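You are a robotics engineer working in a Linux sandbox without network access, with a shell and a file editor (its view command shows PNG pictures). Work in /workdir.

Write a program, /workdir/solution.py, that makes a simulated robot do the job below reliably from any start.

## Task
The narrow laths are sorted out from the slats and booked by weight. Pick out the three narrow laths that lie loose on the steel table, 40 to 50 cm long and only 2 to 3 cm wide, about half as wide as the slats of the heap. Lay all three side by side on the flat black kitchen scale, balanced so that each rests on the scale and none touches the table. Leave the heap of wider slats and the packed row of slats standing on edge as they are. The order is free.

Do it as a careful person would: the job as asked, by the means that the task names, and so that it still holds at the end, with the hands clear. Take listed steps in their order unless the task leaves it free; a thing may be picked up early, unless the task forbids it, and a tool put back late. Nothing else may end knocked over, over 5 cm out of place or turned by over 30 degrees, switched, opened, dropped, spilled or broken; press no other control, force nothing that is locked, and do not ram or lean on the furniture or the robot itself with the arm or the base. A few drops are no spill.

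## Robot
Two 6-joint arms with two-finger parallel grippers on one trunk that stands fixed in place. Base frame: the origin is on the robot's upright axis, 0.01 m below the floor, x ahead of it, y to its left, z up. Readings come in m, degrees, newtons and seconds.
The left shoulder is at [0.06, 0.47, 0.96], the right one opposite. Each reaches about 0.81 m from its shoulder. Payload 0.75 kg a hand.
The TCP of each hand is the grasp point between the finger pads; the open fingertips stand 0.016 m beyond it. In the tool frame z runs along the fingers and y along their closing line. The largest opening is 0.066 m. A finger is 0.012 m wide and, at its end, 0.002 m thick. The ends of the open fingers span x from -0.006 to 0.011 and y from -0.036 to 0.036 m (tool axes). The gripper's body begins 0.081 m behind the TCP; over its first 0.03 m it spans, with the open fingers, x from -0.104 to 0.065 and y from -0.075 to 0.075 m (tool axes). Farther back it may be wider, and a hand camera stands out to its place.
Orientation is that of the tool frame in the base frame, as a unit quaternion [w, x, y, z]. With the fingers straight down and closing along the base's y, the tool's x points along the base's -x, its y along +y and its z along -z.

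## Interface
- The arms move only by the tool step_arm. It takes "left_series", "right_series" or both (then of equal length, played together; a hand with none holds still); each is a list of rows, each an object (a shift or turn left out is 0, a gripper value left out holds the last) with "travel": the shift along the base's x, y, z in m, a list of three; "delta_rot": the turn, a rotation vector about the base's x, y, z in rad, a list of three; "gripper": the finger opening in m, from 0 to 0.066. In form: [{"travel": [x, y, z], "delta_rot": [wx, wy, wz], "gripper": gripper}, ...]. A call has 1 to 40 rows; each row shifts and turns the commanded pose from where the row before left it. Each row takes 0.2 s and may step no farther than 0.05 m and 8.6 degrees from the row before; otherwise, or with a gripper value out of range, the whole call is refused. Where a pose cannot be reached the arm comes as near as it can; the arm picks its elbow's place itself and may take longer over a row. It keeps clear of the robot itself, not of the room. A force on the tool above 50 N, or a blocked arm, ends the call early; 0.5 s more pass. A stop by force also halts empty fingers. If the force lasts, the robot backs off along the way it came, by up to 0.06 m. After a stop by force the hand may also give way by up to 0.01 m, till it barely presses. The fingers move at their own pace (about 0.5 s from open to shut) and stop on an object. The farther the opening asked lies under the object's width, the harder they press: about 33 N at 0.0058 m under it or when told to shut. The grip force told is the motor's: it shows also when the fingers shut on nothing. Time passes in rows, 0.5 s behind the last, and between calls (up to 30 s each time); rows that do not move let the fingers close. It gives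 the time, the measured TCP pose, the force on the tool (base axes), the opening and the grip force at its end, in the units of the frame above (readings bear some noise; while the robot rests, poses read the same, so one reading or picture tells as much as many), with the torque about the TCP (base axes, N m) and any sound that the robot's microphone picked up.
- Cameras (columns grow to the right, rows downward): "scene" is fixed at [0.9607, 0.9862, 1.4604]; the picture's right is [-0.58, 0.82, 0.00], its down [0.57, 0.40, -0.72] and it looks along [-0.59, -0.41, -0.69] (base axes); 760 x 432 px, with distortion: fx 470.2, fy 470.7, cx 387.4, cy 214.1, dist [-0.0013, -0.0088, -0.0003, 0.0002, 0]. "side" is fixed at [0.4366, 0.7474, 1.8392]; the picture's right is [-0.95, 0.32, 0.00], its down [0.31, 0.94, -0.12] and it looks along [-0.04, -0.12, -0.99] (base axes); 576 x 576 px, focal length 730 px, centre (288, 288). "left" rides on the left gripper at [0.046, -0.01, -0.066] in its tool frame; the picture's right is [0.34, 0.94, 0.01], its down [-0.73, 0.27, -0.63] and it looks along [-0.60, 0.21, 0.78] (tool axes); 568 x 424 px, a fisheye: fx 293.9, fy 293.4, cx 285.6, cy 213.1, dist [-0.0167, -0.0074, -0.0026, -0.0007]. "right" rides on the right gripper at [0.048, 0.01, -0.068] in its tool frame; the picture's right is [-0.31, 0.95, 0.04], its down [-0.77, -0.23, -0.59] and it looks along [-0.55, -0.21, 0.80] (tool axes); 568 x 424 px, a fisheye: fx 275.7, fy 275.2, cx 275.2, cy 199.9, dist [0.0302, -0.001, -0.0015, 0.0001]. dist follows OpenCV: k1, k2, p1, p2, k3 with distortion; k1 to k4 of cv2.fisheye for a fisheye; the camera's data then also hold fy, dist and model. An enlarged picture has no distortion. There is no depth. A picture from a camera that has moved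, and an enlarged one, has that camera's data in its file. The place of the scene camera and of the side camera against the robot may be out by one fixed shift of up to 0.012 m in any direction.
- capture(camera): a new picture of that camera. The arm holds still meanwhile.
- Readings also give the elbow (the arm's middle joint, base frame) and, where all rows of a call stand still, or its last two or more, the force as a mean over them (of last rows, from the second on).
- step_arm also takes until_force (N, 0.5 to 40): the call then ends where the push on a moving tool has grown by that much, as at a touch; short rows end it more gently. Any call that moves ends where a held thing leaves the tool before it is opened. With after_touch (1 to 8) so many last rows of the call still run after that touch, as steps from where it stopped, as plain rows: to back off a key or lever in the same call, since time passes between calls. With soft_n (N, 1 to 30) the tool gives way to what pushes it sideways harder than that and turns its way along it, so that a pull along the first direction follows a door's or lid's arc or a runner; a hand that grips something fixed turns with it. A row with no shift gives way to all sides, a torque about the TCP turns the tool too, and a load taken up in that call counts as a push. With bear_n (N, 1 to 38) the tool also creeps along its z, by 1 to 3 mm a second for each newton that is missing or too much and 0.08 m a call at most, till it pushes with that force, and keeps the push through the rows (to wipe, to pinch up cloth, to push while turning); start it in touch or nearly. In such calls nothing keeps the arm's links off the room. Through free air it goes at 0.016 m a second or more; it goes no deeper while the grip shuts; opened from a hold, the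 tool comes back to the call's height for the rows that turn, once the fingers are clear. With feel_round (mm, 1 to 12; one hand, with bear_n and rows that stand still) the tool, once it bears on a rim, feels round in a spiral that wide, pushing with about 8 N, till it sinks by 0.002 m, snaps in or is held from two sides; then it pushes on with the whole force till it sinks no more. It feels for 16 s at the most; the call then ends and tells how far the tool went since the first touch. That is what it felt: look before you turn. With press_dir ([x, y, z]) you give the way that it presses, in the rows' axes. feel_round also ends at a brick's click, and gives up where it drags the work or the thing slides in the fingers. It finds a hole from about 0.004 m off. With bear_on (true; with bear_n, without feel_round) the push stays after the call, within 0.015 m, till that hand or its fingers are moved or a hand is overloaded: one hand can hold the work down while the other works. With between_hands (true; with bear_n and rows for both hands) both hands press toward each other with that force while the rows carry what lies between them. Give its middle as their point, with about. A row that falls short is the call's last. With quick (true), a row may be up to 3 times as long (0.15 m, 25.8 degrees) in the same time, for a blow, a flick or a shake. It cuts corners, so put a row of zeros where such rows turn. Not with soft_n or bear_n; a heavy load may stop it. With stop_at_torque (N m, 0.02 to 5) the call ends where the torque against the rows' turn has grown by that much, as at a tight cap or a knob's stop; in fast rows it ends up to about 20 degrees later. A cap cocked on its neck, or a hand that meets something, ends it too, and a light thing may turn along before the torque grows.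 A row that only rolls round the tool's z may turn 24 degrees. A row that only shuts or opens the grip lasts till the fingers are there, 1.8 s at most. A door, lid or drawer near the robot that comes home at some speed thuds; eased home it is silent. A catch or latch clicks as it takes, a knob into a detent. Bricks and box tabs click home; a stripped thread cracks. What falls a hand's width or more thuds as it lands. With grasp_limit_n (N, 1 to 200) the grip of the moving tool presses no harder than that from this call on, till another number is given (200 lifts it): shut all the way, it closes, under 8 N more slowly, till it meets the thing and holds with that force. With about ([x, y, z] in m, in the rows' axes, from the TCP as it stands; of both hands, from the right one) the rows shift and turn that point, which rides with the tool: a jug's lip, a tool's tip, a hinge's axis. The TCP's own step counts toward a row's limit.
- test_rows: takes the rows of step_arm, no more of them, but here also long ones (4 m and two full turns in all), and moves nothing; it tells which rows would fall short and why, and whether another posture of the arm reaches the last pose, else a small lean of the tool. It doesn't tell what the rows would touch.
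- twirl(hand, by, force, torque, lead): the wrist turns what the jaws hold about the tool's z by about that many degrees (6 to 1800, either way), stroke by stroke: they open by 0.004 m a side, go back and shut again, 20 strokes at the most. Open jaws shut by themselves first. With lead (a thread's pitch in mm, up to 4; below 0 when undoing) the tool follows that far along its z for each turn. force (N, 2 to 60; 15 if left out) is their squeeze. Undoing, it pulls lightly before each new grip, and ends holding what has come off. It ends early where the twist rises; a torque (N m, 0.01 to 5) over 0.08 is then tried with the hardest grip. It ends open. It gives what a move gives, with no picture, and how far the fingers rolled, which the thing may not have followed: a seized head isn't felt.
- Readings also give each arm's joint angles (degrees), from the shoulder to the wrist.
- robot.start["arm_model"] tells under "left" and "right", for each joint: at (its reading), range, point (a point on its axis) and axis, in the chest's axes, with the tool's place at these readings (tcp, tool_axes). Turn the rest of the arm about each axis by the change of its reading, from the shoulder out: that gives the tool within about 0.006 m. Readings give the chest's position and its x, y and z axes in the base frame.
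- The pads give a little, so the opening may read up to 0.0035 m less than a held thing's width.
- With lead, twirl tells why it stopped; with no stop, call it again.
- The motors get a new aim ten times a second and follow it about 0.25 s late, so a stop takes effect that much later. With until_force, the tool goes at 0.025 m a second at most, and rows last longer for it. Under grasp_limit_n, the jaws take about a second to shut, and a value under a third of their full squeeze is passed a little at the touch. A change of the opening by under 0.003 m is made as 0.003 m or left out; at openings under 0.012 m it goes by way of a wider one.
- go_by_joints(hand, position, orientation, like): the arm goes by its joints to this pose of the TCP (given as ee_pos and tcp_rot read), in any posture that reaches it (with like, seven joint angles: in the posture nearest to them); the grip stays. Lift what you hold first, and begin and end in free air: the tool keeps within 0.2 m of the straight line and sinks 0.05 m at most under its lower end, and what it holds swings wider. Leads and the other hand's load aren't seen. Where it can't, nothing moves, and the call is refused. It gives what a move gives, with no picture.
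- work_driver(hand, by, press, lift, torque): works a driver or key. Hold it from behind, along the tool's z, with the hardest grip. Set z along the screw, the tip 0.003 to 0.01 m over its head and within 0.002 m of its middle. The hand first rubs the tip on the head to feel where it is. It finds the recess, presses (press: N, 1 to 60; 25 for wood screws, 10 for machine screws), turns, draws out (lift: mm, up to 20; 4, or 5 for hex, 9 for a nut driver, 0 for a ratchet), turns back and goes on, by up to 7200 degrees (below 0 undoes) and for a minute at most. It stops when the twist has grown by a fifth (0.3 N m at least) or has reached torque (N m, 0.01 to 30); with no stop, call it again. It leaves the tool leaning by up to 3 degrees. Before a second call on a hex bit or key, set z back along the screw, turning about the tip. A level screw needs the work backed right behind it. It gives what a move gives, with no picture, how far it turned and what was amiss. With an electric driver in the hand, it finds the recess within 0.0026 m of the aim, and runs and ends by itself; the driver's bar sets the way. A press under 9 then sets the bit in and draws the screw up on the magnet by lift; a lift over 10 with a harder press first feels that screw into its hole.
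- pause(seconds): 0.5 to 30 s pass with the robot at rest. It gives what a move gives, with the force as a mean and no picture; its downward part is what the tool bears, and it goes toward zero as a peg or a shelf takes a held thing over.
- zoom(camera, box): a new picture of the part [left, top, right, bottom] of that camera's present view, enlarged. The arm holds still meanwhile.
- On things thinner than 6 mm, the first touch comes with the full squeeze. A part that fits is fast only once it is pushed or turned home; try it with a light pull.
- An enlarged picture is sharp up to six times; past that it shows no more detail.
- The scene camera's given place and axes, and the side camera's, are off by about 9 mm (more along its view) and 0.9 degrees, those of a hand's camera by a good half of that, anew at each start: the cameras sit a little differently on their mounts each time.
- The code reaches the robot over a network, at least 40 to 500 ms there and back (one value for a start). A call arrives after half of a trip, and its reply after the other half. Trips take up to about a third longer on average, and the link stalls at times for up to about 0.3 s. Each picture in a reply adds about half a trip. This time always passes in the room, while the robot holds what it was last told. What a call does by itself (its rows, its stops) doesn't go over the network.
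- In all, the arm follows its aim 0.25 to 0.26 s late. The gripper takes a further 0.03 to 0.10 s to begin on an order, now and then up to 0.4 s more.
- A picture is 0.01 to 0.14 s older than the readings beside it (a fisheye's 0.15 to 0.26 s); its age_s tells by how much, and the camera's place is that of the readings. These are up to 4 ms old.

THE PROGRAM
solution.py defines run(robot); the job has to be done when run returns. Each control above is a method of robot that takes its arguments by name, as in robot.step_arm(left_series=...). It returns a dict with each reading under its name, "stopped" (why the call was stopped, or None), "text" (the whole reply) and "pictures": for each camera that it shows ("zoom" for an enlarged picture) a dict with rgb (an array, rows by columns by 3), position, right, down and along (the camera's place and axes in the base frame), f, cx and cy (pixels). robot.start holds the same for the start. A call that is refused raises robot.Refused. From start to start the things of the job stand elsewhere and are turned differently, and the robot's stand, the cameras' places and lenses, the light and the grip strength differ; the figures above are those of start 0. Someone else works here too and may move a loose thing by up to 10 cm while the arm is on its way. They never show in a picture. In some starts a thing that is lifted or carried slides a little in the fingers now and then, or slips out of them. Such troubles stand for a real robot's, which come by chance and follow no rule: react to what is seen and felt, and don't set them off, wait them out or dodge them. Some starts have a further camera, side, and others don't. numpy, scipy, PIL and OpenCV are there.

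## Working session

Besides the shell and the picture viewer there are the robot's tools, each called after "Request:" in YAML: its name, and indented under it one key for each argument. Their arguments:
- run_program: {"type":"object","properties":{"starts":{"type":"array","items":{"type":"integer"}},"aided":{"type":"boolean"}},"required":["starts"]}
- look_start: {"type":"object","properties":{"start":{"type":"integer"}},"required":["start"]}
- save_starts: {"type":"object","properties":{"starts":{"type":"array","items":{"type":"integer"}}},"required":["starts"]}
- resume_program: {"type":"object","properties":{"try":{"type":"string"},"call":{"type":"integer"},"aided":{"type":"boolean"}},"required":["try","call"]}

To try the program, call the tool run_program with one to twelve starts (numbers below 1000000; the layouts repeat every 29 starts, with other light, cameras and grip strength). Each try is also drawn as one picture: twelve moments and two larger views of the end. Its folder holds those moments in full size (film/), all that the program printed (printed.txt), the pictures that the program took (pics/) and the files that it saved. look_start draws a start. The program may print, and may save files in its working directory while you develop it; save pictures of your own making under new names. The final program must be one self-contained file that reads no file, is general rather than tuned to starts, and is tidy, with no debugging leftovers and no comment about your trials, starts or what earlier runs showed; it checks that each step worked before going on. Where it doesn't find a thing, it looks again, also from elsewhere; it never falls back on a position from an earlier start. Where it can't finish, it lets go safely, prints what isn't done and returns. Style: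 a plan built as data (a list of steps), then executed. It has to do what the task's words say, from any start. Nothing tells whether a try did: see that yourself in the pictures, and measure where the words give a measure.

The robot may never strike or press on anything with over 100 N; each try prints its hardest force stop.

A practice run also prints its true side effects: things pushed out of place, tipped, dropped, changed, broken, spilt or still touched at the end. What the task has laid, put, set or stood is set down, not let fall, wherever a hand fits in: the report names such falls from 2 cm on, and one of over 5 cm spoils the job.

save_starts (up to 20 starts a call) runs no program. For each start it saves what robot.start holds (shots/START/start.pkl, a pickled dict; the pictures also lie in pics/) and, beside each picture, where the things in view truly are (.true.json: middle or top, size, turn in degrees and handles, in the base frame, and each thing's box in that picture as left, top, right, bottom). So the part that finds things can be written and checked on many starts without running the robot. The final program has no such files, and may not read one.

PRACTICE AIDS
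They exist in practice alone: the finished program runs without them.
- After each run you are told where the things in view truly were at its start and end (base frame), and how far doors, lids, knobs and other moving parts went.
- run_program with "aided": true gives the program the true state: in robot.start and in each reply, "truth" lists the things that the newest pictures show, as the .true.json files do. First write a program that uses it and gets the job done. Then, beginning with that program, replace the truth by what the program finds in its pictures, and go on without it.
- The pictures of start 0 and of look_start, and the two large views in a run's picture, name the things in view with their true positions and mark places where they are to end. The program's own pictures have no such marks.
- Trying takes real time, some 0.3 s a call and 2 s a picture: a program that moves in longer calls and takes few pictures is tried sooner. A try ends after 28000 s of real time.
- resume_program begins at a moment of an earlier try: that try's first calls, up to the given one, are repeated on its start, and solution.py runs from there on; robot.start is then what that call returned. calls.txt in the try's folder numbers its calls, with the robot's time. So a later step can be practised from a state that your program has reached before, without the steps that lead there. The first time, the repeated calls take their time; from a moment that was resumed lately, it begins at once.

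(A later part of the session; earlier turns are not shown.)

```bash
cd /workdir/dev; cat p0_head.py p1_view.py p4_kin.py; cat build.py; cat x_drop.py; cat debug.py
```

```text
"""Lay the three narrow laths side by side on the kitchen scale."""
import itertools
from collections import namedtuple

import cv2
import numpy as np
from scipy.linalg import block_diag
from scipy.spatial.transform import Rotation

DEG = np.pi / 180
HANDS = ("left", "right")
UP = np.array([0.0, 0.0, 1.0])
FINGERS_DOWN = np.diag([-1.0, 1.0, -1.0])
BALL = np.array([np.array(p) / np.linalg.norm(p) for p in itertools.product((-1, 0, 1), repeat=3) if any(p)])

# The robot. Finger corners are in tool axes, with y counted from the inner face of the tip.
SHOULDER = {"left": np.array([0.06, 0.47, 0.96]), "right": np.array([0.06, -0.47, 0.96])}
UPPER_ARM, FOREARM, HAND_LENGTH = 0.306, 0.3, 0.2
EASY_REACH, FULL_REACH = 0.55, 0.572  # From the shoulder to the wrist.
WIDE_OPEN = 0.066
TIP_NEAR, TIP_FAR, TIP_BACK = (0.011, 0.0, 0.016), (0.001, 0.0, 0.016), (0.011, 0.0016, 0.016)
ROOT_NEAR, ROOT_FAR, ROOT_BACK = (0.0231, 0.0047, -0.0388), (-0.0215, 0.0055, -0.053), (0.0226, 0.0225, -0.0378)
FINGER_BLADE = (TIP_NEAR, TIP_FAR, TIP_BACK, ROOT_NEAR, ROOT_FAR, ROOT_BACK)
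FINGER_KNUCKLE = (ROOT_NEAR, ROOT_FAR, ROOT_BACK, (0.029, 0.025, -0.043), (0.030, 0.027, -0.054),
                  (0.030, 0.006, -0.053), (0.023, 0.026, -0.075), (0.023, 0.005, -0.075), (-0.02, 0.005, -0.075))
RAIL_CORNERS = list(itertools.product((-0.02, 0.02), (-0.075, -0.04, 0.04, 0.075), (-0.097,)))  # From the fingertips.

# First guesses only: all sizes and heights are measured from the pictures.
BENCH_HEIGHT = 0.78
SCALE_SIZE = (0.22, 0.17, 0.018)
LATH_SIZE = (0.45, 0.026, 0.020)
LATH_SMALLEST, LATH_LARGEST = (0.36, 0.013, 0.011), (0.55, 0.036, 0.035)
LATH_COUNT = 3
LATH_GAP = 0.019  # Just room for a finger between neighbours on the scale.
BUTTON_GAP = 0.01


# ---------------------------------------------------------------- geometry

def turn(rotvec):
    return Rotation.from_rotvec(rotvec).as_matrix()


def rotvec_of(matrix):
    return Rotation.from_matrix(matrix).as_rotvec()


def attitude(yaw, pitch=0.0, roll=0.0):
    """Axes of a long thing: x along it, a positive pitch lowers its far end."""
    return Rotation.from_euler("ZYX", [yaw, pitch, roll]).as_matrix()


def tool_axes(yaw, pitch=0.0, roll=0.0):
    """Fingers down and closing across `yaw`; pitch points them ahead, roll to the left."""
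    angles = np.stack(np.broadcast_arrays(yaw, roll, -pitch), axis=-1)
    return Rotation.from_euler("ZXY", angles).as_matrix() @ FINGERS_DOWN


def half_turn(angle):
    """The angle of an undirected line, within +-90 degrees."""
    return (angle + np.pi / 2) % np.pi - np.pi / 2


def tool_pose(reading, hand):
    w, x, y, z = reading[hand + "_tcp_rot"]
    return np.array(reading[hand + "_ee_pos"]), Rotation.from_quat([x, y, z, w]).as_matrix()


def sample(image, pixels, outside=0.0):
    """Bilinear lookup at an array of (column, row) pairs."""
    if not pixels.size:
        return np.zeros(pixels.shape[:-1] + image.shape[2:])
    grid = pixels.reshape(len(pixels), -1, 2).astype(np.float32)
    values = cv2.remap(image, grid, None, cv2.INTER_LINEAR, borderValue=(outside,) * 4)
    return values.reshape(pixels.shape[:-1] + image.shape[2:])


def line_samples(a, b, count):
    """Points spread over the segment from a to b, and its direction at each."""
    a, b = np.asarray(a, float), np.asarray(b, float)
    points = a + ((np.arange(count) + 0.5) / count)[:, None] * (b - a)
    return points, np.tile((b - a) / np.linalg.norm(b - a), (count, 1))


class Estimate:
    """Numbers to be fitted, with a Gaussian prior round `mean`."""

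    def __init__(self, value, sigma):
        self.value = np.array(value, float)
        self.trust(sigma)

    def trust(self, sigma):
        self.mean = self.value.copy()
        self.sigma = np.broadcast_to(np.array(sigma, float), self.value.shape).copy()


# ---------------------------------------------------------------- pictures

class View:
    """A picture with its camera. `error` shifts and turns the camera about `pivot`."""

    def __init__(self, picture, error, pivot=None):
        self.picture, self.error = picture, error
        self.given_place = np.array(picture["position"], float)
        self.given_axes = np.array([picture["right"], picture["down"], picture["along"]], float).T
        self.pivot = self.given_place if pivot is None else pivot
        rgb = cv2.GaussianBlur(np.asarray(picture["rgb"], np.float32), (0, 0), 0.7)
        red, blue = rgb[..., 0], rgb[..., 2]
        # Warmth tells wood (above 0) from the scale (0) and the steel (below 0).
        self.tones = np.dstack([(red - blue) / (red + blue + 20), np.log(rgb.mean(axis=2) + 10)])
        self.rgb = rgb
        self.usable = np.zeros(red.shape, np.float32)
        self.usable[2:-2, 2:-2] = 1

    def mounted_place(self):
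        return self.given_place

    def known_error(self):
        return np.zeros(6)

    def whole_error(self):
        return self.known_error() + self.error.value

    def place(self):
        error = self.whole_error()
        return self.pivot + error[:3] + turn(error[3:]) @ (self.mounted_place() - self.pivot)

    def project(self, points, errors=None):
        """Pixels of base-frame points; with `errors`, one set for each trial error."""
        error = self.known_error() + (self.error.value if errors is None else errors)
        shift = error[:3] if errors is None else error[:, None, :3]
        local = (points - self.pivot - shift) @ turn(error[..., 3:])
        return self.lens((local + self.pivot - self.mounted_place()) @ self.given_axes)

    def lens(self, local):
        x, y, z = local[..., 0], local[..., 1], local[..., 2]
        picture = self.picture
        if picture.get("model") == "fisheye":
            k = picture["dist"]
            radius = np.hypot(x, y) + 1e-9
            angle = np.minimum(np.arctan2(radius, z), 1.4)
            a2 = angle * angle
            gain = angle * (1 + a2 * (k[0] + a2 * (k[1] + a2 * (k[2] + a2 * k[3])))) / radius
            gain = np.where(angle < 1.4, gain, 3 / radius)
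            x, y = x * gain, y * gain
        else:
            depth = np.maximum(z, 1e-3)
            x, y = np.clip(x / depth, -1.5, 1.5), np.clip(y / depth, -1.5, 1.5)
            if picture.get("dist") is not None:
                k1, k2, p1, p2, k3 = picture["dist"]
                r2 = x * x + y * y
                gain = 1 + r2 * (k1 + r2 * (k2 + r2 * k3))
                x, y = (x * gain + 2 * p1 * x * y + p2 * (r2 + 2 * x * x),
                        y * gain + 2 * p2 * x * y + p1 * (r2 + 2 * y * y))
        return np.stack([picture["cx"] + picture["f"] * x,
                         picture["cy"] + picture.get("fy", picture["f"]) * y], axis=-1)

    def blank(self, points, margin=0):
        """Leave out of use whatever the convex hull of the points covers."""
        hull = cv2.convexHull(np.round(self.project(points)).astype(np.int32))
        cv2.fillConvexPoly(self.usable, hull, 0)
        if margin:
            cv2.polylines(self.usable, [hull], True, 0, 2 * margin)

    def blank_arm(self, reading, hand):
        tcp, axes = tool_pose(reading, hand)
        elbow, wrist = np.array(reading[hand + "_elbow"]), tcp - HAND_LENGTH * axes[:, 2]
        ahead = self.given_axes[:, 2]
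        for a, b, radius in ((SHOULDER[hand], elbow, 0.05), (elbow, wrist, 0.06),
                             (wrist, tcp + axes @ (0, 0, -0.09), 0.05),
                             (tcp + axes @ (0, -0.06, -0.09), tcp + axes @ (0, 0.06, -0.09), 0.04),
                             (tcp + axes @ (0.05, 0, -0.08), tcp + axes @ (-0.09, 0, -0.11), 0.035),
                             (tcp + axes @ (0, 0, -0.06), tcp, 0.04)):
            if min((a - self.given_place) @ ahead, (b - self.given_place) @ ahead) > 2 * radius:
                self.blank(np.vstack([a + radius * BALL, b + radius * BALL]))

    def sees(self, points):
        return sample(self.usable, self.project(points)) > 0.99

    def slopes(self, points, gradients):
        """How pixel offsets with these gradients depend on the camera's estimates."""
        lever = points - self.pivot - self.whole_error()[:3]
        return [(self.error, -np.hstack([gradients, np.cross(lever, gradients)]))]


class HandView(View):
    """A hand camera's picture. The arm's joint offsets explain most of how far the tool
    truly is from its reading; `error` is the rest."""

    def __init__(self, picture, reading, arm):
        tcp, self.read_axes = tool_pose(reading, arm.hand)
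        super().__init__(picture, Estimate(np.zeros(6), [0.002] * 3 + [0.6 * DEG] * 3), tcp)
        self.arm, self.reading, self.opening = arm, reading, reading[arm.hand + "_width"]
        self.jacobian = arm.forward(arm.angles(reading))[2]
        rows, columns = np.indices(self.usable.shape)
        self.usable[np.hypot(columns - picture["cx"], rows - picture["cy"]) > 0.47 * self.usable.shape[1]] = 0

    def mounted_place(self):
        return self.given_place + self.read_axes @ self.arm.mount.value

    def known_error(self):
        return self.jacobian @ self.arm.offsets.value

    def tool(self):
        """The true pose of the tool."""
        error = self.whole_error()
        return self.pivot + error[:3], turn(error[3:]) @ self.read_axes

    def slopes(self, points, gradients):
        (_, slope), = super().slopes(points, gradients)
        return [(self.error, slope), (self.arm.offsets, slope @ self.jacobian)]

    def on_finger(self, points, side):
        tcp, axes = self.tool()
        return tcp + ((np.asarray(points) + (0, self.opening / 2, 0)) * (1, side, 1)) @ axes.T

    def blank_robot(self):
        for side, part in itertools.product((-1, 1), (FINGER_BLADE, FINGER_KNUCKLE)):
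            ends = np.array(list(itertools.combinations(part, 2)))
            self.blank(self.on_finger(np.vstack([part, ends.mean(axis=1)]), side), margin=6)
        self.blank_arm(self.reading, HANDS[1 - HANDS.index(self.arm.hand)])



# ---------------------------------------------------------------- the arms

class Setback(Exception):
    """A step did not work out; the job goes on from a fresh look."""


class Link:
    """The robot and its latest readings."""

    def __init__(self, robot):
        self.robot, self.reading = robot, robot.start

    def step(self, hand, rows):
        """Play the rows; gives the reason if they were cut short."""
        for first in range(0, len(rows), 40):
            try:
                self.reading = self.robot.step_arm(**{hand + "_series": rows[first:first + 40]})
            except self.robot.Refused as refusal:
                return str(refusal)
            if self.reading["stopped"]:
                return self.reading["stopped"]
        return None


class Arm:
    """One arm. Its poses are true poses: the readings, corrected by what its camera has shown."""
    FRICTION_LAG = np.array([0.2, 1.15, 0.35, 0, 0, 0]) * DEG

    def __init__(self, link, hand):
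        start = link.reading
        model = start["arm_model"][hand]
        self.link, self.hand, self.shoulder = link, hand, SHOULDER[hand]
        self.joints = [i for i, axis in enumerate(model["axis"]) if np.any(axis)]
        self.home = np.radians(model["at"])[self.joints]
        self.points = np.array(model["point"])[self.joints] + start["chest position"]
        self.hinges = np.array(model["axis"])[self.joints]
        self.home_tcp, self.home_axes = tool_pose(start, hand)
        self.mount, self.lag = Estimate(np.zeros(3), 0.005), np.zeros(6)
        self.forget_errors()

    def forget_errors(self):
        self.offsets = Estimate(np.zeros(6), np.array([1.5, 1.0, 1.2, 3.0, 2.0, 3.0]) * DEG)
        self.seen_error = np.zeros(6)

    @property
    def opening(self):
        return self.link.reading[self.hand + "_width"]

    def angles(self, reading):
        return np.radians(reading[self.hand + "_joint angles"])[self.joints]

    def forward(self, angles):
        """The TCP, the tool's axes and the Jacobian (shift, then turn)."""
        rotation, shift, points, hinges = np.eye(3), np.zeros(3), [], []
        for point, hinge, own in zip(self.points, self.hinges, turn(self.hinges * (angles - self.home)[:, None])):
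            points.append(rotation @ point + shift)
            hinges.append(rotation @ hinge)
            rotation = rotation @ own
            shift = points[-1] - rotation @ point
        tcp = rotation @ self.home_tcp + shift
        return tcp, rotation @ self.home_axes, np.hstack([np.cross(hinges, tcp - points), hinges]).T

    def inverse(self, tcp, axes, angles):
        """The joint readings at which the tool truly has this pose."""
        for _ in range(12):
            here, facing, jacobian = self.forward(angles)
            here, facing = self.corrected(here, facing, jacobian)
            miss = np.concatenate([tcp - here, rotvec_of(axes @ facing.T)])
            if np.abs(miss).max() < 2e-5:
                break
            step = np.linalg.solve(jacobian.T @ jacobian + 1e-4 * np.eye(6), jacobian.T @ miss)
            angles = angles + step * min(1, 0.3 / np.abs(step).max())
        return angles

    def corrected(self, tcp, axes, jacobian):
        error = jacobian @ self.offsets.value + self.seen_error
        return tcp + error[:3], turn(error[3:]) @ axes

    def pose(self):
        reading = self.link.reading
        return self.corrected(*tool_pose(reading, self.hand), self.forward(self.angles(reading))[2])

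    def reach(self, tcp, axes):
        return np.linalg.norm(tcp - HAND_LENGTH * axes[..., 2] - self.shoulder, axis=-1)

    def within_reach(self, tcp, axes, limit):
        """The TCP, drawn level toward the shoulder as far as needed."""
        out = tcp - HAND_LENGTH * axes[:, 2] - self.shoulder
        allowed = np.sqrt(max(limit ** 2 - out[2] ** 2, 0.01)) / np.linalg.norm(out[:2])
        return tcp - max(0, 1 - allowed) * out * (1, 1, 0)

    def rows_between(self, angles, other_angles):
        (start, facing, _), (tcp, axes, _) = self.forward(angles), self.forward(other_angles)
        travel, delta_rot = tcp - start, rotvec_of(axes @ facing.T)
        pieces = int(max(np.linalg.norm(travel) / 0.048, np.linalg.norm(delta_rot) / (8 * DEG))) + 1
        return [{"travel": (travel / pieces).tolist(), "delta_rot": (delta_rot / pieces).tolist()}] * pieces

    def rows_to(self, tcp, axes, stride):
        """Rows along a straight line. A joint that turns back is first sent across its friction."""
        start, facing = self.pose()
        twist = rotvec_of(axes @ facing.T)
        count = int(max(np.linalg.norm(tcp - start), 0.35 * np.linalg.norm(twist)) / stride) + 1
        angles, rows = self.inverse(start, facing, self.angles(self.link.reading)), []
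        last = angles + self.lag
        for part in np.arange(1, count + 1) / count:
            ahead = self.inverse(start + part * (tcp - start), turn(part * twist) @ facing, angles)
            lag = np.where(np.abs(ahead - angles) > 0.1 * DEG, np.sign(ahead - angles) * self.FRICTION_LAG, self.lag)
            for aim in ([angles] if np.abs(lag - self.lag).max() > DEG else []) + [ahead]:
                rows += self.rows_between(last, aim + lag)
                last = aim + lag
            angles, self.lag = ahead, lag
        return rows, angles

    def try_move(self, tcp, axes, stride=0.035, opening=None):
        """Move the tool; gives the reason if it was stopped."""
        rows, aim = self.rows_to(self.within_reach(tcp, axes, FULL_REACH + 0.012), axes, stride)
        if opening is not None:
            rows[0] = {**rows[0], "gripper": float(opening)}
        stopped = self.link.step(self.hand, rows + [{}])
        trailing = self.lag + aim - self.inverse(*self.pose(), self.angles(self.link.reading))
        self.lag = np.zeros(6) if stopped else np.clip(trailing, -1.2 * self.FRICTION_LAG, 1.2 * self.FRICTION_LAG)
        return stopped

    def move(self, tcp, axes, stride=0.035, opening=None):
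        stopped = self.try_move(tcp, axes, stride, opening)
        if stopped:
            raise Setback(f"the {self.hand} arm was stopped: {stopped}")

    def glide(self, tcp, axes):
        """Move level in short legs, so that the height is put right on the way."""
        start, facing = self.pose()
        shift, twist = (tcp - start) * (1, 1, 0), rotvec_of(axes @ facing.T)
        legs = int(max(np.linalg.norm(shift), 0.25 * np.linalg.norm(twist)) / 0.04) + 1
        for part in np.arange(1, legs + 1) / legs:
            self.move(tcp - (1 - part) * shift, turn(part * twist) @ facing, 0.018)

    def settle(self, tcp, axes, tolerance, stride=0.015, tries=3):
        """Move till the miss along, across and above the fingers' line is within tolerance,
        or something holds the hand up; gives that miss."""
        for _ in range(tries):
            self.move(tcp, axes, stride)
            across = axes[:, 1] * (1, 1, 0) / np.linalg.norm(axes[:2, 1])
            miss = np.array([np.cross(across, UP), across, UP]) @ (self.pose()[0] - tcp)
            if np.all(np.abs(miss) < tolerance) or miss[2] > 0.014:
                break
        return miss

    def ease(self):
        """Take off any push: the joints' aims go back to the middle of their friction, and the hand stays."""
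        angles = self.angles(self.link.reading)
        self.link.step(self.hand, self.rows_between(angles + self.lag, angles))
        self.lag = np.zeros(6)

    def set_opening(self, opening):
        self.link.step(self.hand, [{"gripper": float(np.clip(opening, 0, WIDE_OPEN))}, {}])
import glob,sys
src=''.join(open(f).read() for f in sorted(glob.glob('/workdir/dev/p[0-9]_*.py')))
mode=sys.argv[1] if len(sys.argv)>1 else 'debug'
if mode!='final':
    src+='\nNO_SIDE = '+{'debug':'lambda st: False','noside':'lambda st: True','mix':"lambda st: int(st['pictures']['scene']['f']*10)%2==0"}[mode]+'\n'+open('/workdir/dev/debug.py').read()
    for f in sys.argv[2:]: src+=open(f).read()
open('/workdir/solution.py','w').write(src); compile(src,'s','exec'); print(len(src.split('\n')),'lines')

# ---- fault injection: drop during carry
_glide = Arm.glide; _amove = Arm.move; _carry = Job.carry
FAULT = {'left': 3, 'count': None, 'rng': None}
def carry(self, arm, move):
    if FAULT['rng'] is None: FAULT['rng'] = np.random.default_rng(int(self.link.robot.start['pictures']['scene']['f'] * 100))
    n = int(np.linalg.norm((self.goal(move).foot - move.lath.foot)[:2]) / 0.04) + 1
    FAULT['count'] = int(FAULT['rng'].integers(1, n + 1)) if FAULT['left'] > 0 and move.spot[2] > 0.005 and FAULT['rng'].random() < 0.7 else None
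    try: _carry(self, arm, move)
    finally: FAULT['count'] = None
def amove(self, *a, **k):
    _amove(self, *a, **k)
    if FAULT['count'] is not None:
        FAULT['count'] -= 1
        if FAULT['count'] == 0:
            FAULT['count'] = None; FAULT['left'] -= 1
            self.set_opening(self.opening + 0.006); self.set_opening(0)
            raise Setback('INJECTED drop')
Job.carry = carry; Arm.move = amove


# ---- development wrapper
import pickle, time, traceback
np.set_printoptions(precision=4, suppress=True, linewidth=250)
REPLAY = False
PLANS = []
class Recorder:
    def __init__(s, robot):
        s.robot, s.Refused, s.log = robot, robot.Refused, []
        s.start = dict(robot.start); s.truth = {}
        if NO_SIDE(robot.start): s.start['pictures'] = {k: v for k, v in s.start['pictures'].items() if k != 'side'}; print('NO SIDE')
        s.note('start', {}, s.start)
    def note(s, name, kw, r):
        r2 = dict(r)
        if r.get('truth'):
            r2['truth'] = [t for t in r['truth'] if t['name'] in ('narrow lath', 'kitchen scale')]
            for t in r2['truth']: s.truth[tuple(t['size'])] = t
        r2['pictures'] = {k: {**v, 'rgb': cv2.imencode('.png', np.asarray(v['rgb']))[1]} for k, v in r.get('pictures', {}).items()} if not REPLAY else {}
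        s.log.append((name, kw, r2))
    def __getattr__(s, name):
        def call(**kw):
            r = getattr(s.robot, name)(**kw); s.note(name, kw, r)
            if r.get('stopped'): print('   STOPPED', r['stopped'], '|', r['text'][-300:].replace('\n', ' '))
            if name == 'step_arm':
                h = list(kw)[0].split('_')[0]; s.fmax = max(getattr(s.__dict__, 'get')('fmax', 0), np.linalg.norm(r[h + '_force']))
                if 'sound' in r and r['sound']: print('   SOUND', r['sound'])
            return r
        return call
def true_spots(rec):
    T = list(rec.truth.values()); sc = [t for t in T if t['name'] == 'kitchen scale']
    if not sc: return None, []
    sc = sc[0]; yaw = half_turn((sc['yaw'] + 90) * DEG); o = np.array([*sc['centre'][:2], sc['foot_top_z'][0]])
    return sc, [(t, np.array([*((np.array(t['centre']) - o - t['size'][2] / 2 * UP) @ attitude(yaw)), half_turn(t['yaw'] * DEG - yaw)])) for t in T if t['name'] == 'narrow lath']
def fmt(sp): return '(%4.0f %4.0f %3.0f %5.1f)' % (*(np.array(sp[:3]) * 1000), sp[3] / DEG)
def lname(size): return 'C' if size[0] > 0.46 else 'A' if size[1] < 0.025 else 'B'
def wrap(name):
    f = getattr(Job, name)
    def g(self, *a):
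        rec = self.link.robot; rec.fmax = 0; t0 = time.process_time()
        try: f(self, *a)
        finally:
            b = self.bench; sc, T = true_spots(rec)
            line = '%-8s #%3d t%5.0f cpu%.1f F%2.0f' % (name, len(rec.log) - 1, self.link.reading['time_s'], time.process_time() - t0, rec.fmax)
            if a:
                tcp, ax = a[0].pose(); line += ' %s r%.3f z%3.0f w%4.1f' % (a[0].hand[0], a[0].reach(tcp, ax), (tcp[2] - b.table.value[0]) * 1000, a[0].opening * 1000)
            if sc: line += ' tab%+.0f' % ((b.table.value[0] - sc['foot_top_z'][0]) * 1000)
            for l in ([a[1].lath] if a else b.laths):
                line += ('' if a else '\n    ') + ' %s %s p%4.1f r%4.1f %s' % (lname(l.size), fmt(b.scale.spot_of(l)), l.value[4] / DEG, l.value[5] / DEG, (l.size * 1000).round(1))
                for t, sp in T:
                    if lname(t['size']) == lname(l.size): line += ' TRUE %s tilt %s' % (fmt(sp), t['tilt'])
            print(line)
    setattr(Job, name, g)
for n in MOVE_ACTIONS + ('survey', 'recover'): wrap(n)
_moves = Planner.moves
def moves(self):
    M = _moves(self)
    if REPLAY and PLANS:
        for m in M: print('  NOW  %s %s d%.2f p%2d r%3d %s' % (lname(m.lath.size), m.grasp.hand, m.grasp.back, round(m.grasp.pitch / DEG), round(m.grasp.roll / DEG), fmt(m.spot)))
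        M = [Move(min(self.laths, key=lambda l: np.linalg.norm(l.foot - f)), Grasp(*g), sp) for f, g, sp in PLANS.pop(0)]
    else: PLANS.append([(m.lath.foot, tuple(m.grasp), m.spot) for m in M])
    for m in M: print('  PLAN %s %s d%.2f p%2d r%3d %s' % (lname(m.lath.size), m.grasp.hand, m.grasp.back, round(m.grasp.pitch / DEG), round(m.grasp.roll / DEG), fmt(m.spot)))
    return M
Planner.moves = moves
_conf = Bench.confirmed
def confirmed(self, views, thing, *a):
    ok = _conf(self, views, thing, *a)
    if not ok: print('   GONE', lname(thing.size), [(round(float(a), 2), n) for a, n in (support([v], self.things, [thing]) for v in views)])
    return ok
Bench.confirmed = confirmed
_follow = Bench.follow_scale
def follow(self, views):
    old = self.scale.value.copy(); _follow(self, views)
    if np.any(old != self.scale.value): print('   SCALE MOVED', fmt(self.scale.value - old))
Bench.follow_scale = follow
_slide = find_slide
def find_slide(views, things, lath):
    s = _slide(views, things, lath)
    if s: print('   SLID', lname(lath.size), round(s, 3))
    return s
_run = run
def run(robot):
    import io, contextlib
    rec = None; out = io.StringIO()
    try:
        with contextlib.redirect_stdout(out):
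            rec = Recorder(robot)
            _run(rec)
    except Exception: out.write(traceback.format_exc())
    finally:
        txt = out.getvalue()
        if REPLAY: print(txt)
        else:
            open('trace.txt', 'w').write(txt); pickle.dump((rec.log, PLANS), open('rec.pkl', 'wb'))
            print('\n'.join(l[:150] for l in txt.split('\n') if l.startswith(('Setback', 'Not ', 'The ', 'NO SIDE')) or 'Error' in l))
```

```bash
cd /workdir/dev; cat p3_find.py p5_plan.py
```

```text
# ---------------------------------------------------------------- finding things

class TopView:
    """A picture spread out over a level square: rows run along the base's x, columns along its y."""

    def __init__(self, view, centre, half, cell):
        steps = np.arange(-round(half / cell), round(half / cell) + 1) * cell
        self.points = centre + np.stack(np.meshgrid(steps, steps, 0, indexing="ij"), axis=-1)[:, :, 0]
        self.pixels, self.cell = view.project(self.points), cell
        self.tones, self.usable = sample(view.tones, self.pixels), sample(view.usable, self.pixels)

    def shifted(self, image, distance, axis):
        """For each cell, the value so far ahead of it."""
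        return np.roll(image, -round(distance / self.cell), axis)

    def averaged(self, image, length, width):
        return cv2.blur(image, (round(width / self.cell) | 1, round(length / self.cell) | 1), borderType=cv2.BORDER_CONSTANT)

    def peaks(self, images, rate, yaws, extent, count):
        """The places and yaws that rate best; `rate` looks for things lying along the rows' direction."""
        size, ratings = self.usable.shape, []
        for yaw in yaws:
            matrix = cv2.getRotationMatrix2D((size[0] // 2,) * 2, -yaw / DEG, 1)
            rating = np.mean([rate(cv2.warpAffine(image, matrix, size)) for image in images], axis=0, dtype=np.float32)
            ratings.append(cv2.warpAffine(rating, matrix, size, flags=cv2.WARP_INVERSE_MAP | cv2.INTER_LINEAR))
        yaws, ratings = yaws[np.argmax(ratings, axis=0)], np.max(ratings, axis=0)
        for _ in range(count):
            cell = np.unravel_index(np.argmax(ratings), size)
            yield ratings[cell], self.points[cell], yaws[cell]
            local = (self.points - self.points[cell]) @ attitude(yaws[cell])
            ratings[np.all(np.abs(local[..., :2]) < extent, axis=2)] = -1


def find_scale(views, table, near, half, yaws, cover):
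    """The best guess at the scale, with its merit: a colourless slab on bluish steel.
    `cover` is the chance that wood hides a part of it."""
    tops = [TopView(view, np.array([*near[:2], table.value[0] + SCALE_SIZE[2]]), half, 0.006) for view in views]
    top = tops[0]

    def rate(image):
        tones, usable, sides = image[..., :2], image[..., 2], []
        for axis, sign in itertools.product((0, 1), (-1, 1)):
            inside, outside = (top.shifted(image, sign * step, axis) for step in (-0.012, 0.018))
            seen = inside[..., 2] * outside[..., 2]
            edge = seen * np.minimum(edge_strength(SCALE_EDGE, inside, outside), 1) * np.clip(0.6 - outside[..., 0] / 0.1, 0.3, 1)
            edge = top.averaged(edge + 0.15 * (1 - seen), *np.roll([0, 0.8 * SCALE_SIZE[1 - axis]], axis))
            sides.append(top.shifted(edge, sign * SCALE_SIZE[axis] / 2, axis))
        coloured = usable * np.clip((np.abs(tones[..., 0]) - 0.05) / 0.08, 0, 1) + 0.5 * (1 - usable)
        return np.mean(sides, axis=0) - 0.5 * top.averaged(coloured, 0.8 * SCALE_SIZE[0], 0.8 * SCALE_SIZE[1])

    images = [np.dstack([one.tones, one.usable * (1 - cover * (one.tones[..., 0] > 0.1))]) for one in tops]
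    (merit, point, yaw), = top.peaks(images, rate, yaws, 0.1, 1)
    return merit, Scale(table, [*point[:2], 0, yaw, 0, 0], SCALE_SIZE, Scale.FIRST_SIGHT)


def wood_strips(view, table, things):
    """Stretches of narrow wood in one view that no known lath explains, each with its merit."""
    top = TopView(view, things[0].foot + 0.012 * UP, 0.48, 0.004)
    wood = woodiness(top.tones) * top.usable
    for lath in things[1:]:
        wood *= np.isinf(lath.crossing(view.place(), top.points.reshape(-1, 3), 0.003)).reshape(wood.shape)

    def rate(image):
        core, flank = image[..., 0], image[..., 0] + 0.5 * (1 - image[..., 1])
        flanks = [np.maximum(top.shifted(flank, step, 1), top.shifted(flank, -step, 1)) for step in (0.02, 0.028)]
        return top.averaged(np.maximum(core - np.minimum(*flanks), 0), 0.22, 0.012)

    peaks = top.peaks([np.dstack([wood, top.usable])], rate, np.arange(-90, 90, 3) * DEG, (0.3, 0.022), 4)
    return [(merit, Lath(table, [*point[:2], 0.002, yaw, 0, 0], (0.22, *LATH_SIZE[1:]), Lath.FIRST_SIGHT))
            for merit, point, yaw in peaks if merit > 0.35]


def wood_seen(view, points, things):
    """For each point: 1 where the view shows wood, -1 where it shows something else, 0 where it can't tell."""
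    tones = sample(view.tones, view.project(points))
    clear = view.sees(points) & ~burnt_out(tones)
    for thing in things:
        clear &= thing.crossing(view.place(), points, 0.002) > (1 if isinstance(thing, Scale) else 10)
    return clear * np.sign(woodiness(tones) - 0.4)


def evidence_along(views, things, lath, absence):
    """Marks along a lath's line, and the running sum of the evidence for it. A missing edge counts by `absence`."""
    line = Lath(lath.table, lath.value[:6], (1.0, *lath.size[1:]), 1)
    marks, others = np.arange(-0.5, 0.501, 0.004), [thing for thing in things if thing is not lath]
    top = line.at((marks[:-1, None] + 0.002) * (1, 0, 0) + UP)
    gain = sum(0.3 * np.minimum(wood_seen(view, top, others), 0) for view in views)
    for outline in (line.outline(view, others) for view in views):
        if len(outline.keep(outline.kinds == WOOD_EDGE).points):
            shown = np.clip(outline.search(2.5).strengths - 0.25, -absence, 0.35) * outline.telling * outline.worth()
            gain += np.histogram((outline.points - lath.foot) @ lath.axes[:, 0], marks, weights=shown)[0]
    return marks, np.concatenate([[0], np.cumsum(gain)])


def find_ends(views, things, lath):
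    """The middle and the length of the stretch of a lath's line where its long edges show."""
    marks, total = evidence_along(views, things, lath, 0.25)
    length, middle = marks - marks[:, None], (marks + marks[:, None]) / 2
    merit = total - total[:, None] - 3 * np.abs(middle) - 3 * length
    best = np.argmax(np.where(length >= 0.2, merit, -np.inf))
    return middle.flat[best], length.flat[best]


def find_slide(views, things, lath):
    """How far a known lath has clearly slid along its own line; 0 where that is in doubt."""
    marks, total = evidence_along(views, things, lath, 0.05)
    slides = np.arange(-0.12, 0.121, 0.004)
    near, far = (np.interp(slides + end * lath.size[0], marks, total) for end in (-0.5, 0.5))
    merit = far - near - 25 * np.abs(slides)
    return slides[np.argmax(merit)] * (merit.max() > merit[np.abs(slides) < 0.018].max() + 1.2)


def resting_pose(lath, things):
    """The height and pitch at which a lath comes to rest on the table and on what lies under it."""
    spine = lath.spine()
    along, height = np.linspace(-0.5, 0.5, len(spine)) * lath.size[0], np.zeros(len(spine))
    for thing in things:
        tops = (spine - thing.foot) @ attitude(thing.yaw)[:, 0] * -np.tan(thing.value[4]) + thing.value[2] + thing.size[2]
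        over = thing.distance(spine) < lath.size[1] / 2 - 0.006
        if isinstance(thing, Lath):
            over &= (thing is not lath) & (spine[:, 2] - lath.table.value[0] > tops - thing.size[2])
        height = np.where(over, np.maximum(height, tops), height)
    near, far = along < 0, along > 0
    slope = (height[far] - height[near, None]) / (along[far] - along[near, None])
    middle = height[far] - slope * along[far]
    return middle.max(), -np.arctan(slope.flat[np.argmax(middle)])


def grow_lath(views, things, lath):
    """Fit a whole lath to a strip of wood; tells whether it is a narrow lath that lies loose."""
    for _ in range(2):
        fit(views, things + [lath], [lath], (8, 5, 3), [lath])
        middle, lath.value[6] = find_ends(views, things, lath)
        lath.value[:3] += middle * lath.axes[:, 0]
        lath.mean[[0, 1, 3, 6]] = lath.value[[0, 1, 3, 6]]
        lath.mean[[2, 4]] = resting_pose(lath, things)
    lath.sigma = np.array(Lath.AT_REST)
    fit(views, things + [lath], [lath], (5, 4, 3), [lath])
    flanks = np.vstack([lath.spine(21) + side * (lath.size[1] / 2 + 0.012) * lath.axes[:, 1] for side in (-1, 1)])
    beside = np.concatenate([wood_seen(view, flanks, things + [lath]) for view in views])
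    return (support(views, things + [lath], [lath])[0] > 0.6 and np.sum(beside < 0) > 0.5 * np.sum(beside > 0)
            and np.all((lath.size > LATH_SMALLEST) & (lath.size < LATH_LARGEST)))


# ---------------------------------------------------------------- what is known of the bench

class Bench:
    """The table, the scale, the laths and the cameras' errors, with their joint covariance."""
    NUDGED = (0.004, 0.004, 0, 1.5 * DEG, 0, 0, 0, 0, 0)
    MOVED = (0.03, 0.03, 0, 8 * DEG, 0, 0, 0, 0, 0)
    STRETCHED = (0.005, 0.005, 0, 0, 0, 0, 0.008, 0, 0)
    CARRIED = (0.006, 0.006, 0.006, 2 * DEG, 2 * DEG, 1.5 * DEG, 0, 0, 0)
    LAID = (0.006, 0.006, 0.001, 2 * DEG, 0.4 * DEG, 0.2 * DEG)

    def __init__(self, rough_scale):
        self.estimates, self.covariance = [], np.zeros((0, 0))
        self.table = self.add(Estimate([BENCH_HEIGHT], 0.012))
        self.scale, self.laths = None, []
        if rough_scale is not None:
            self.scale = self.add(Scale(self.table, rough_scale.value[:6], SCALE_SIZE, Scale.FIRST_SIGHT))

    @property
    def things(self):
        return [self.scale, *self.laths]

    def add(self, estimate):
        self.estimates.append(estimate)
        self.covariance = block_diag(self.covariance, np.diag(estimate.sigma ** 2))
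        return estimate

    def forget(self, lath):
        own = slices_of(self.estimates)[lath]
        self.covariance = np.delete(np.delete(self.covariance, own, axis=0), own, axis=1)
        self.estimates.remove(lath)
        self.laths.remove(lath)

    def loosen(self, estimate, sigma):
        """Allow for a change of this size in an estimate."""
        own = slices_of(self.estimates)[estimate]
        self.covariance[own, own] += np.diag(np.broadcast_to(sigma, estimate.value.shape) ** 2)

    def reset(self, block, sigma):
        """Start a thing's pose afresh, with this doubt."""
        pose = np.arange(6) + slices_of(self.estimates)[block].start
        self.covariance[pose], self.covariance[:, pose] = 0, 0
        self.covariance[pose, pose] = np.square(sigma)

    def adjust(self, views, reaches=(7, 5, 3, 2.5), chosen=None, keep=False):
        """Fit everything to the views; with `keep`, the result is the prior of the next fit."""
        passing = [view.error for view in views if view.error not in self.estimates]
        prior = block_diag(self.covariance, *(np.diag(error.sigma ** 2) for error in passing))
        covariance = fit(views, self.things, self.estimates + passing, reaches, chosen, prior)
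        if keep:
            count = len(self.covariance)
            self.covariance = (covariance + covariance.T)[:count, :count] / 2 + 1e-12 * np.eye(count)
            for estimate in self.estimates:
                estimate.mean = estimate.value.copy()

    def locate_scale(self, views):
        """Search each view for the bare scale, wherever it stands."""
        guesses = [find_scale([view], self.table, (0.55, 0), 1.0, np.arange(-90, 90, 6) * DEG, 0) for view in views]
        merit, seen = max(guesses, key=lambda guess: guess[0])
        if merit > 0.4:
            self.scale = self.add(seen)

    def sight_scale(self, views):
        """A second model of the scale, at the likeliest place near the first."""
        _, seen = find_scale(views, self.table, self.scale.foot, 0.27, self.scale.yaw + np.arange(-36, 37, 6) * DEG, 1)
        seen.value[6:] = self.scale.size
        seen.trust([*Scale.FIRST_SIGHT[:6], 1e-5, 1e-5, 1e-5])
        return seen

    def follow_scale(self, views):
        """Move the scale's model if the views show it clearly better elsewhere."""
        share = support(views, self.things, [self.scale])[0]
        if share < 0.85:
            seen = self.sight_scale(views)
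            fit(views, [seen, *self.laths], [seen], (16, 12, 8, 5, 3), [seen])
            better, count = support(views, [seen, *self.laths], [seen])
            if better > max(share + 0.15, 0.5) and count > 20:
                self.scale.set_pose(seen.foot, seen.axes)
                self.loosen(self.scale, self.MOVED)

    def locate_laths(self, views):
        if len(self.laths) == LATH_COUNT:
            return
        strips = [strip for view in views for strip in wood_strips(view, self.table, self.things)]
        for _, lath in sorted(strips, key=lambda strip: -strip[0]):
            if len(self.laths) < LATH_COUNT and not self.explains(lath):
                if grow_lath(views, self.things, lath) and not self.explains(lath):
                    self.laths.append(self.add(lath))
                    self.adjust(views, (5, 3))

    def measure_lengths(self, views):
        for lath in self.laths:
            middle, length = find_ends(views, self.things, lath)
            if abs(length - lath.size[0]) > 0.015 and LATH_SMALLEST[0] < length < LATH_LARGEST[0]:
                lath.set_pose(lath.foot + middle * lath.axes[:, 0], lath.axes)
                lath.value[6] = lath.mean[6] = length
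                self.loosen(lath, self.STRETCHED)

    def follow_slides(self, views):
        for lath in self.laths:
            slide = find_slide(views, self.things, lath)
            if slide:
                lath.set_pose(lath.foot + slide * lath.axes[:, 0], lath.axes)
                self.loosen(lath, self.STRETCHED)

    def explains(self, lath):
        return any(np.mean(other.distance(lath.spine()) < 0.004) > 0.5 for other in self.laths)

    def confirmed(self, views, lath, strictly):
        """Whether the views agree with where a lath is thought to be, or don't show it at all."""
        shares, counts = np.transpose([support([view], self.things, [lath]) for view in views])
        if strictly:
            return shares @ counts > 0.75 * counts.sum()
        return counts.sum() < 25 or shares @ counts > 0.55 * counts.sum() or np.any((shares > 0.8) & (counts > 25))

    def update(self, views, search=False):
        """Take in new views. Laths that have gone are forgotten, and looked for anew with `search`."""
        self.adjust(views)
        self.follow_scale(views)
        for lath in [lath for lath in self.laths if not self.confirmed(views, lath, search)]:
            self.forget(lath)
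            self.adjust(views)
        self.follow_slides(views)
        if search:
            self.locate_laths(views)
            self.measure_lengths(views)
        self.adjust(views, (3, 2.5), keep=True)

    def find_display(self, views):
        """Turn the scale's model round if its display shows better at the other end."""
        shown = []
        for yaw in (self.scale.yaw, self.scale.yaw + np.pi):
            twin = Scale(self.table, [*self.scale.value[:3], yaw, 0, 0], self.scale.size, 1)
            shown.append(sum(outline.search(4).strengths[outline.kinds == DISPLAY_EDGE].sum()
                             for outline in outlines_of(views, [twin])))
        if shown[1] > 1.5 * shown[0]:
            self.scale.value[3] += np.pi
            self.scale.mean[3] += np.pi


class Ground:
    """Where the table is bare, where slats lie on it and where its near edge runs."""
    HALF, CELL = 0.48, 0.004
    SAWDUST_AREA = 0.003  # Smaller patches of wood colour are not slats.

    def __init__(self, views, things):
        self.origin = things[0].foot
        votes, steel, wood = 0, False, False
        for view in views:
            top = TopView(view, self.origin, self.HALF, self.CELL)
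            seen, warmth, lightness = (top.usable > 0.99) & ~burnt_out(top.tones), top.tones[..., 0], top.tones[..., 1]
            for thing in things:
                seen &= np.isinf(thing.crossing(view.place(), top.points.reshape(-1, 3), 0.006)).reshape(seen.shape)
            bare = seen & (warmth < -0.02) & (lightness > 4)
            votes, steel, wood = votes + bare - 0.5 * seen, steel | bare, wood | seen & (warmth > 0.12)
        near = np.abs((top.points - self.origin) @ things[0].axes[:, 1]) < 0.25
        self.inward, self.edge = self.near_edge(top.points[near] - self.origin, votes[near], things[0].heading)
        slats = (wood & ~steel & (self.inside(top.points) > 0.015)).astype(np.uint8)
        slats = cv2.morphologyEx(slats, cv2.MORPH_OPEN, cv2.getStructuringElement(cv2.MORPH_ELLIPSE, (7, 7)))
        _, patches, measures, _ = cv2.connectedComponentsWithStats(slats)
        slats[measures[patches, cv2.CC_STAT_AREA] * self.CELL ** 2 < self.SAWDUST_AREA] = 0
        outside, inside = (cv2.distanceTransform(part, cv2.DIST_L2, 5) for part in (1 - slats, slats))
        self.room_map = (outside - inside) * self.CELL

    @staticmethod
    def near_edge(points, votes, heading):
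        """The line before the scale that best parts steel from the rest: its inward normal and offset."""
        marks, found = np.arange(0, 0.45, 0.004), []
        for yaw in heading + np.arange(-40, 41, 2) * DEG:
            inward = attitude(yaw)[:, 0]
            total = np.cumsum(np.histogram(np.maximum(-points @ inward, 0), marks, weights=votes)[0])
            found.append((total.max(), inward, -marks[1 + np.argmax(total)]))
        return max(found, key=lambda edge: edge[0])[1:]

    def inside(self, points):
        """How far points lie in from the table's edge."""
        return (points - self.origin) @ self.inward - self.edge

    def room(self, points):
        """How far points lie from the nearest slat; below 0 on one."""
        cells = np.round(((points - self.origin)[..., :2] + self.HALF) / self.CELL).astype(int)
        cells = np.clip(cells, 0, len(self.room_map) - 1)
        return self.room_map[cells[..., 0], cells[..., 1]]


# ---------------------------------------------------------------- planning

Grasp = namedtuple("Grasp", "hand back pitch roll")  # `back` counts from the lath's middle toward the robot.
Move = namedtuple("Move", "lath grasp spot")  # `spot` is in the scale's frame.
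Step = namedtuple("Step", "action move", defaults=[None])
MOVE_ACTIONS = ("hover", "straddle", "grip", "lift", "carry", "lower", "release")


def placed(lath, pose):
    """A copy of a lath, lying level at x, y, height and yaw."""
    return Lath(lath.table, [*pose, 0, 0], lath.size, 1)


def side_room(lath, points, others):
    """The free width beside points of a lath's spine, up to the things that stand higher than its underside."""
    near = [other.distance(points) for other in others if other.value[2] + other.size[2] > lath.value[2] + 0.008]
    return np.min([np.ones(points.shape[:-1]), *near], axis=0) - lath.size[1] / 2


def highest_on_way(lath, goal, others):
    """The greatest height over the table of anything that a lath passes over on its way."""
    spines = np.linspace(lath.spine(21), goal.spine(21), 20)
    tops = [other.value[2] + other.size[2] + abs(np.sin(other.value[4])) * other.size[0] / 2
            for other in others if other.distance(spines).min() < lath.size[1] / 2]
    return max([0.0, *tops])


def way_between(start, goal, ground):
    """The places that a lath passes: it is first drawn back as far as its far end needs to clear the slats."""
    def drawn_back(lath, back):
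        return placed(lath, lath.value[:4] - back * np.append(attitude(lath.yaw)[:, 0], 0))

    def cost(back):
        tips = np.linspace(drawn_back(start, back).spine(2)[1], drawn_back(goal, back).spine(2)[1], 30)
        return max(0.05 - ground.room(tips).min(), 0) + 0.3 * back

    back = min((0, 0.015, 0.03, 0.045, 0.06), key=cost)
    if back == 0 or np.abs(start.spine(2) - goal.spine(2))[:, :2].max() < 0.02:
        return [goal]
    return [drawn_back(start, back), drawn_back(goal, back), goal]


def lies_under(lath, other):
    spine = other.spine()
    over = lath.distance(spine) < 0
    return over.any() and np.mean((spine[over] - lath.foot) @ lath.axes[:, 2]) > lath.size[2] / 2


def well_laid(lath, scale):
    """Level on the scale, along it, balanced with some margin and off its button."""
    along, across, height, yaw = scale.spot_of(lath)
    return (abs(along) < scale.size[0] / 2 - 0.025 and abs(across) < scale.size[1] / 2 - 0.005
            and abs(height - scale.size[2]) < 0.007 and abs(lath.value[4]) < 2 * DEG and abs(yaw) < 6 * DEG
            and lath.distance(scale.at(scale.BUTTON)) > scale.BUTTON_RADIUS - 0.003)


class Planner:
    """Chooses lanes on the scale and, for each lath, the arm and grasp that take it there.
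    Where no single grasp does that well, the lath is first laid down within easier reach."""
    HAND, BACK, PITCH, ROLL = (grid.ravel() for grid in np.meshgrid(
        (0, 1), np.arange(-0.06, 0.231, 0.01), np.arange(0, 36, 5) * DEG, np.arange(-10, 11, 2.5) * DEG))
    AXES = tool_axes(0, PITCH, ROLL)
    EXTRA_MOVE_COST = 3.0

    def __init__(self, bench, ground, hands, failed, safe_lever):
        """`failed` lists grasps that did not work; held farther than `safe_lever` from its middle, a lath may droop."""
        self.scale, self.laths, self.ground = bench.scale, bench.laths, ground
        self.allowed = np.isin(self.HAND, [HANDS.index(hand) for hand in hands])
        self.leverage = (self.BACK / 0.075) ** 2 + (np.maximum(np.abs(self.BACK) - safe_lever, 0) / 0.015) ** 2
        self.dislike = (self.BACK / 0.095) ** 2 + (self.PITCH / (25 * DEG)) ** 2 + (self.ROLL / (6 * DEG)) ** 2
        for grasp in failed:
            self.dislike += 2 * (self.HAND == HANDS.index(grasp.hand)) * (np.abs(self.BACK - grasp.back) < 0.015)

    def strain(self, lath, others):
        """For every grasp, how awkward it is on a lath that lies so; inf where it can't be had."""
        level = attitude(lath.yaw)
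        tips, axes = lath.foot - self.BACK[:, None] * lath.axes[:, 0], level @ self.AXES
        shoulders = np.array([SHOULDER[hand] for hand in HANDS])[self.HAND]
        out = tips + 0.04 * UP - (HAND_LENGTH + TIP_NEAR[2]) * axes[..., 2] - shoulders
        reach = np.linalg.norm(out, axis=1)
        rise = np.arcsin(out[:, 2] / reach) - np.arccos(np.minimum(reach / (UPPER_ARM + FOREARM), 1))
        forearm = np.cos(rise)[:, None] * out * (1, 1, 0) / np.linalg.norm(out[:, :2], axis=1, keepdims=True)
        bend = np.arccos(np.minimum(np.sum((forearm + np.sin(rise)[:, None] * UP) * axes[..., 2], axis=1), 1))
        finger_room = np.maximum(side_room(lath, tips - 0.025 * axes[..., 2], others), 0)
        shortfalls = [(reach - EASY_REACH) / 0.015, (22 * DEG - bend) / (5 * DEG),
                      (0.015 + 0.006 * self.PITCH - finger_room) / 0.0025,
                      (0.045 - np.linalg.norm(tips - self.scale.at(Scale.BUTTON), axis=1)) / 0.006]
        shortfalls.append((0.022 - np.min([self.ground.room(tips + axes @ corner) for corner in RAIL_CORNERS], axis=0)) / 0.008)
        possible = self.allowed & (reach < FULL_REACH) & (self.BACK < lath.size[0] / 2 - 0.025)
        return np.where(possible, np.sum(np.maximum(shortfalls, 0) ** 2, axis=0), np.inf)

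    def best_move(self, lath, start, goal):
        """The cost and the move between two stations, each a spot with its strains."""
        (start_spot, start_strain), (spot, strain) = start, goal
        stays_on_table = max(spot[2], start_spot[2]) < 0.005
        cost = start_strain + strain + self.dislike + (0 if stays_on_table else self.leverage)
        best = np.argmin(cost)
        return cost[best], Move(lath, Grasp(HANDS[self.HAND[best]], self.BACK[best], self.PITCH[best], self.ROLL[best]), spot)

    def crowding(self, lath, others):
        """How badly a lath fits where it lies; inf where it would touch something or tip."""
        spine, half = lath.spine(41), lath.size[1] / 2
        beside, slats = side_room(lath, spine, others).min(), self.ground.room(spine).min() - half
        if lath.value[2] > 0.005:
            button = lath.distance(self.scale.at(Scale.BUTTON)) - Scale.BUTTON_RADIUS
            fits = beside > 0.005 and button > BUTTON_GAP - 0.002 and self.scale.distance(lath.foot) < -0.011 and slats > -0.025
            shortfalls = [(0.015 - beside) / 0.003, (0.07 - slats) / 0.012]
        else:
            fits = beside > 0.014 and slats > 0.005 and self.ground.inside(lath.foot) > 0.06
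            shortfalls = [(0.03 - beside) / 0.012, (0.025 - slats) / 0.012, (0.09 - self.ground.inside(lath.foot)) / 0.02]
        return np.sum(np.maximum(shortfalls, 0) ** 2) if fits else np.inf

    def stations(self, lath, spots, others):
        """Those of the (cost, spot) pairs where the lath fits, each as the spot with its strains."""
        found = []
        for cost, spot in spots:
            there = placed(lath, self.scale.pose_of(spot))
            cost += self.crowding(there, others)
            if np.isfinite(cost):
                found.append((spot, cost + self.strain(there, others)))
        return found

    def lane_spots(self, lane):
        return [((along / 0.035) ** 2 + 15 * (along < -0.065) + (aside / 0.003) ** 2 + yaw ** 2,
                 np.array([along, lane + aside, self.scale.size[2], yaw * DEG]))
                for along in (-0.075, *np.arange(-0.06, 0.001, 0.01)) for aside in (-0.003, 0, 0.003) for yaw in (-1.5, 0, 1.5)]

    def table_spots(self, lath):
        along, across, height, yaw = self.scale.spot_of(lath)
        span = 0.06 if height < 0.005 else 0.24
        return [(abs(aside) / 0.1 + abs(twist) / 20, np.array([along - back, across + aside, 0, yaw + twist * DEG]))
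                for back in np.arange(0, 0.121, 0.02) for aside in np.arange(-span, span + 0.001, 0.015) for twist in (-14, -7, 0, 7, 14)]

    def route(self, lath, lane, lanes, others):
        """The cost and the one or two moves that take a lath to its lane."""
        def cheapest(start, goals):
            return min((self.best_move(lath, start, goal) for goal in goals), key=lambda option: option[0], default=(np.inf, None))

        start = self.scale.spot_of(lath), self.strain(lath, others)
        goals = sorted(self.stations(lath, self.lane_spots(lane), others), key=lambda goal: goal[1].min())[:25]
        cost, move = cheapest(start, goals)
        options = [(cost, [move])]
        if cost > 2 * self.EXTRA_MOVE_COST:
            halts = self.table_spots(lath) + [spot for other in lanes for spot in self.lane_spots(other)[4::9]]
            for halt in self.stations(lath, halts, others):
                cost, move = self.best_move(lath, start, halt)
                if cost < min(option[0] for option in options):
                    more, onward = cheapest(halt, goals)
                    options.append((cost + more + self.EXTRA_MOVE_COST, [move, onward]))
                    if halt[0][2] < 0.005 < start[0][2]:
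                        options.append((cost + 1000, [move]))
        return min(options, key=lambda option: option[0])

    def lanes(self):
        """Each lath's place across the scale: in their present order, packed beside the button."""
        button = (self.scale.at(Scale.BUTTON) - self.scale.foot) @ attitude(self.scale.heading)[:, 1]
        way, lanes = -np.sign(button), {}
        edge = button + way * (Scale.BUTTON_RADIUS + BUTTON_GAP)
        free = self.scale.size[1] / 2 - 0.003 - way * edge - sum(lath.size[1] for lath in self.laths)
        for lath in sorted(self.laths, key=lambda lath: way * self.scale.spot_of(lath)[1]):
            lanes[lath] = edge + way * lath.size[1] / 2
            edge += way * (lath.size[1] + min(LATH_GAP, free / (LATH_COUNT - 1)))
        return lanes

    def moves(self):
        lanes, moves = self.lanes(), []
        lying = {lath: lath for lath in self.laths}
        waiting = [lath for lath in self.laths if not (
            well_laid(lath, self.scale) and np.all(np.abs(self.scale.spot_of(lath)[[1, 3]] - (lanes[lath], 0)) < (0.008, 2.5 * DEG)))]
        while waiting:
            def others(lath):
                return [self.scale] + [lying[other] for other in lying if other is not lath]

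            def hindrance(lath):
                goal = placed(lath, self.scale.pose_of((0, lanes[lath], 0, 0)))
                return any(lies_under(lath, other) for other in others(lath)[1:]), highest_on_way(lath, goal, others(lath)[1:])

            for lath in sorted(waiting, key=hindrance):
                cost, route = self.route(lath, lanes[lath], lanes.values(), others(lath))
                if np.isfinite(cost):
                    break
            else:
                break
            moves += route
            lying[lath] = placed(lath, self.scale.pose_of(route[-1].spot))
            waiting.remove(lath)
        return moves
```

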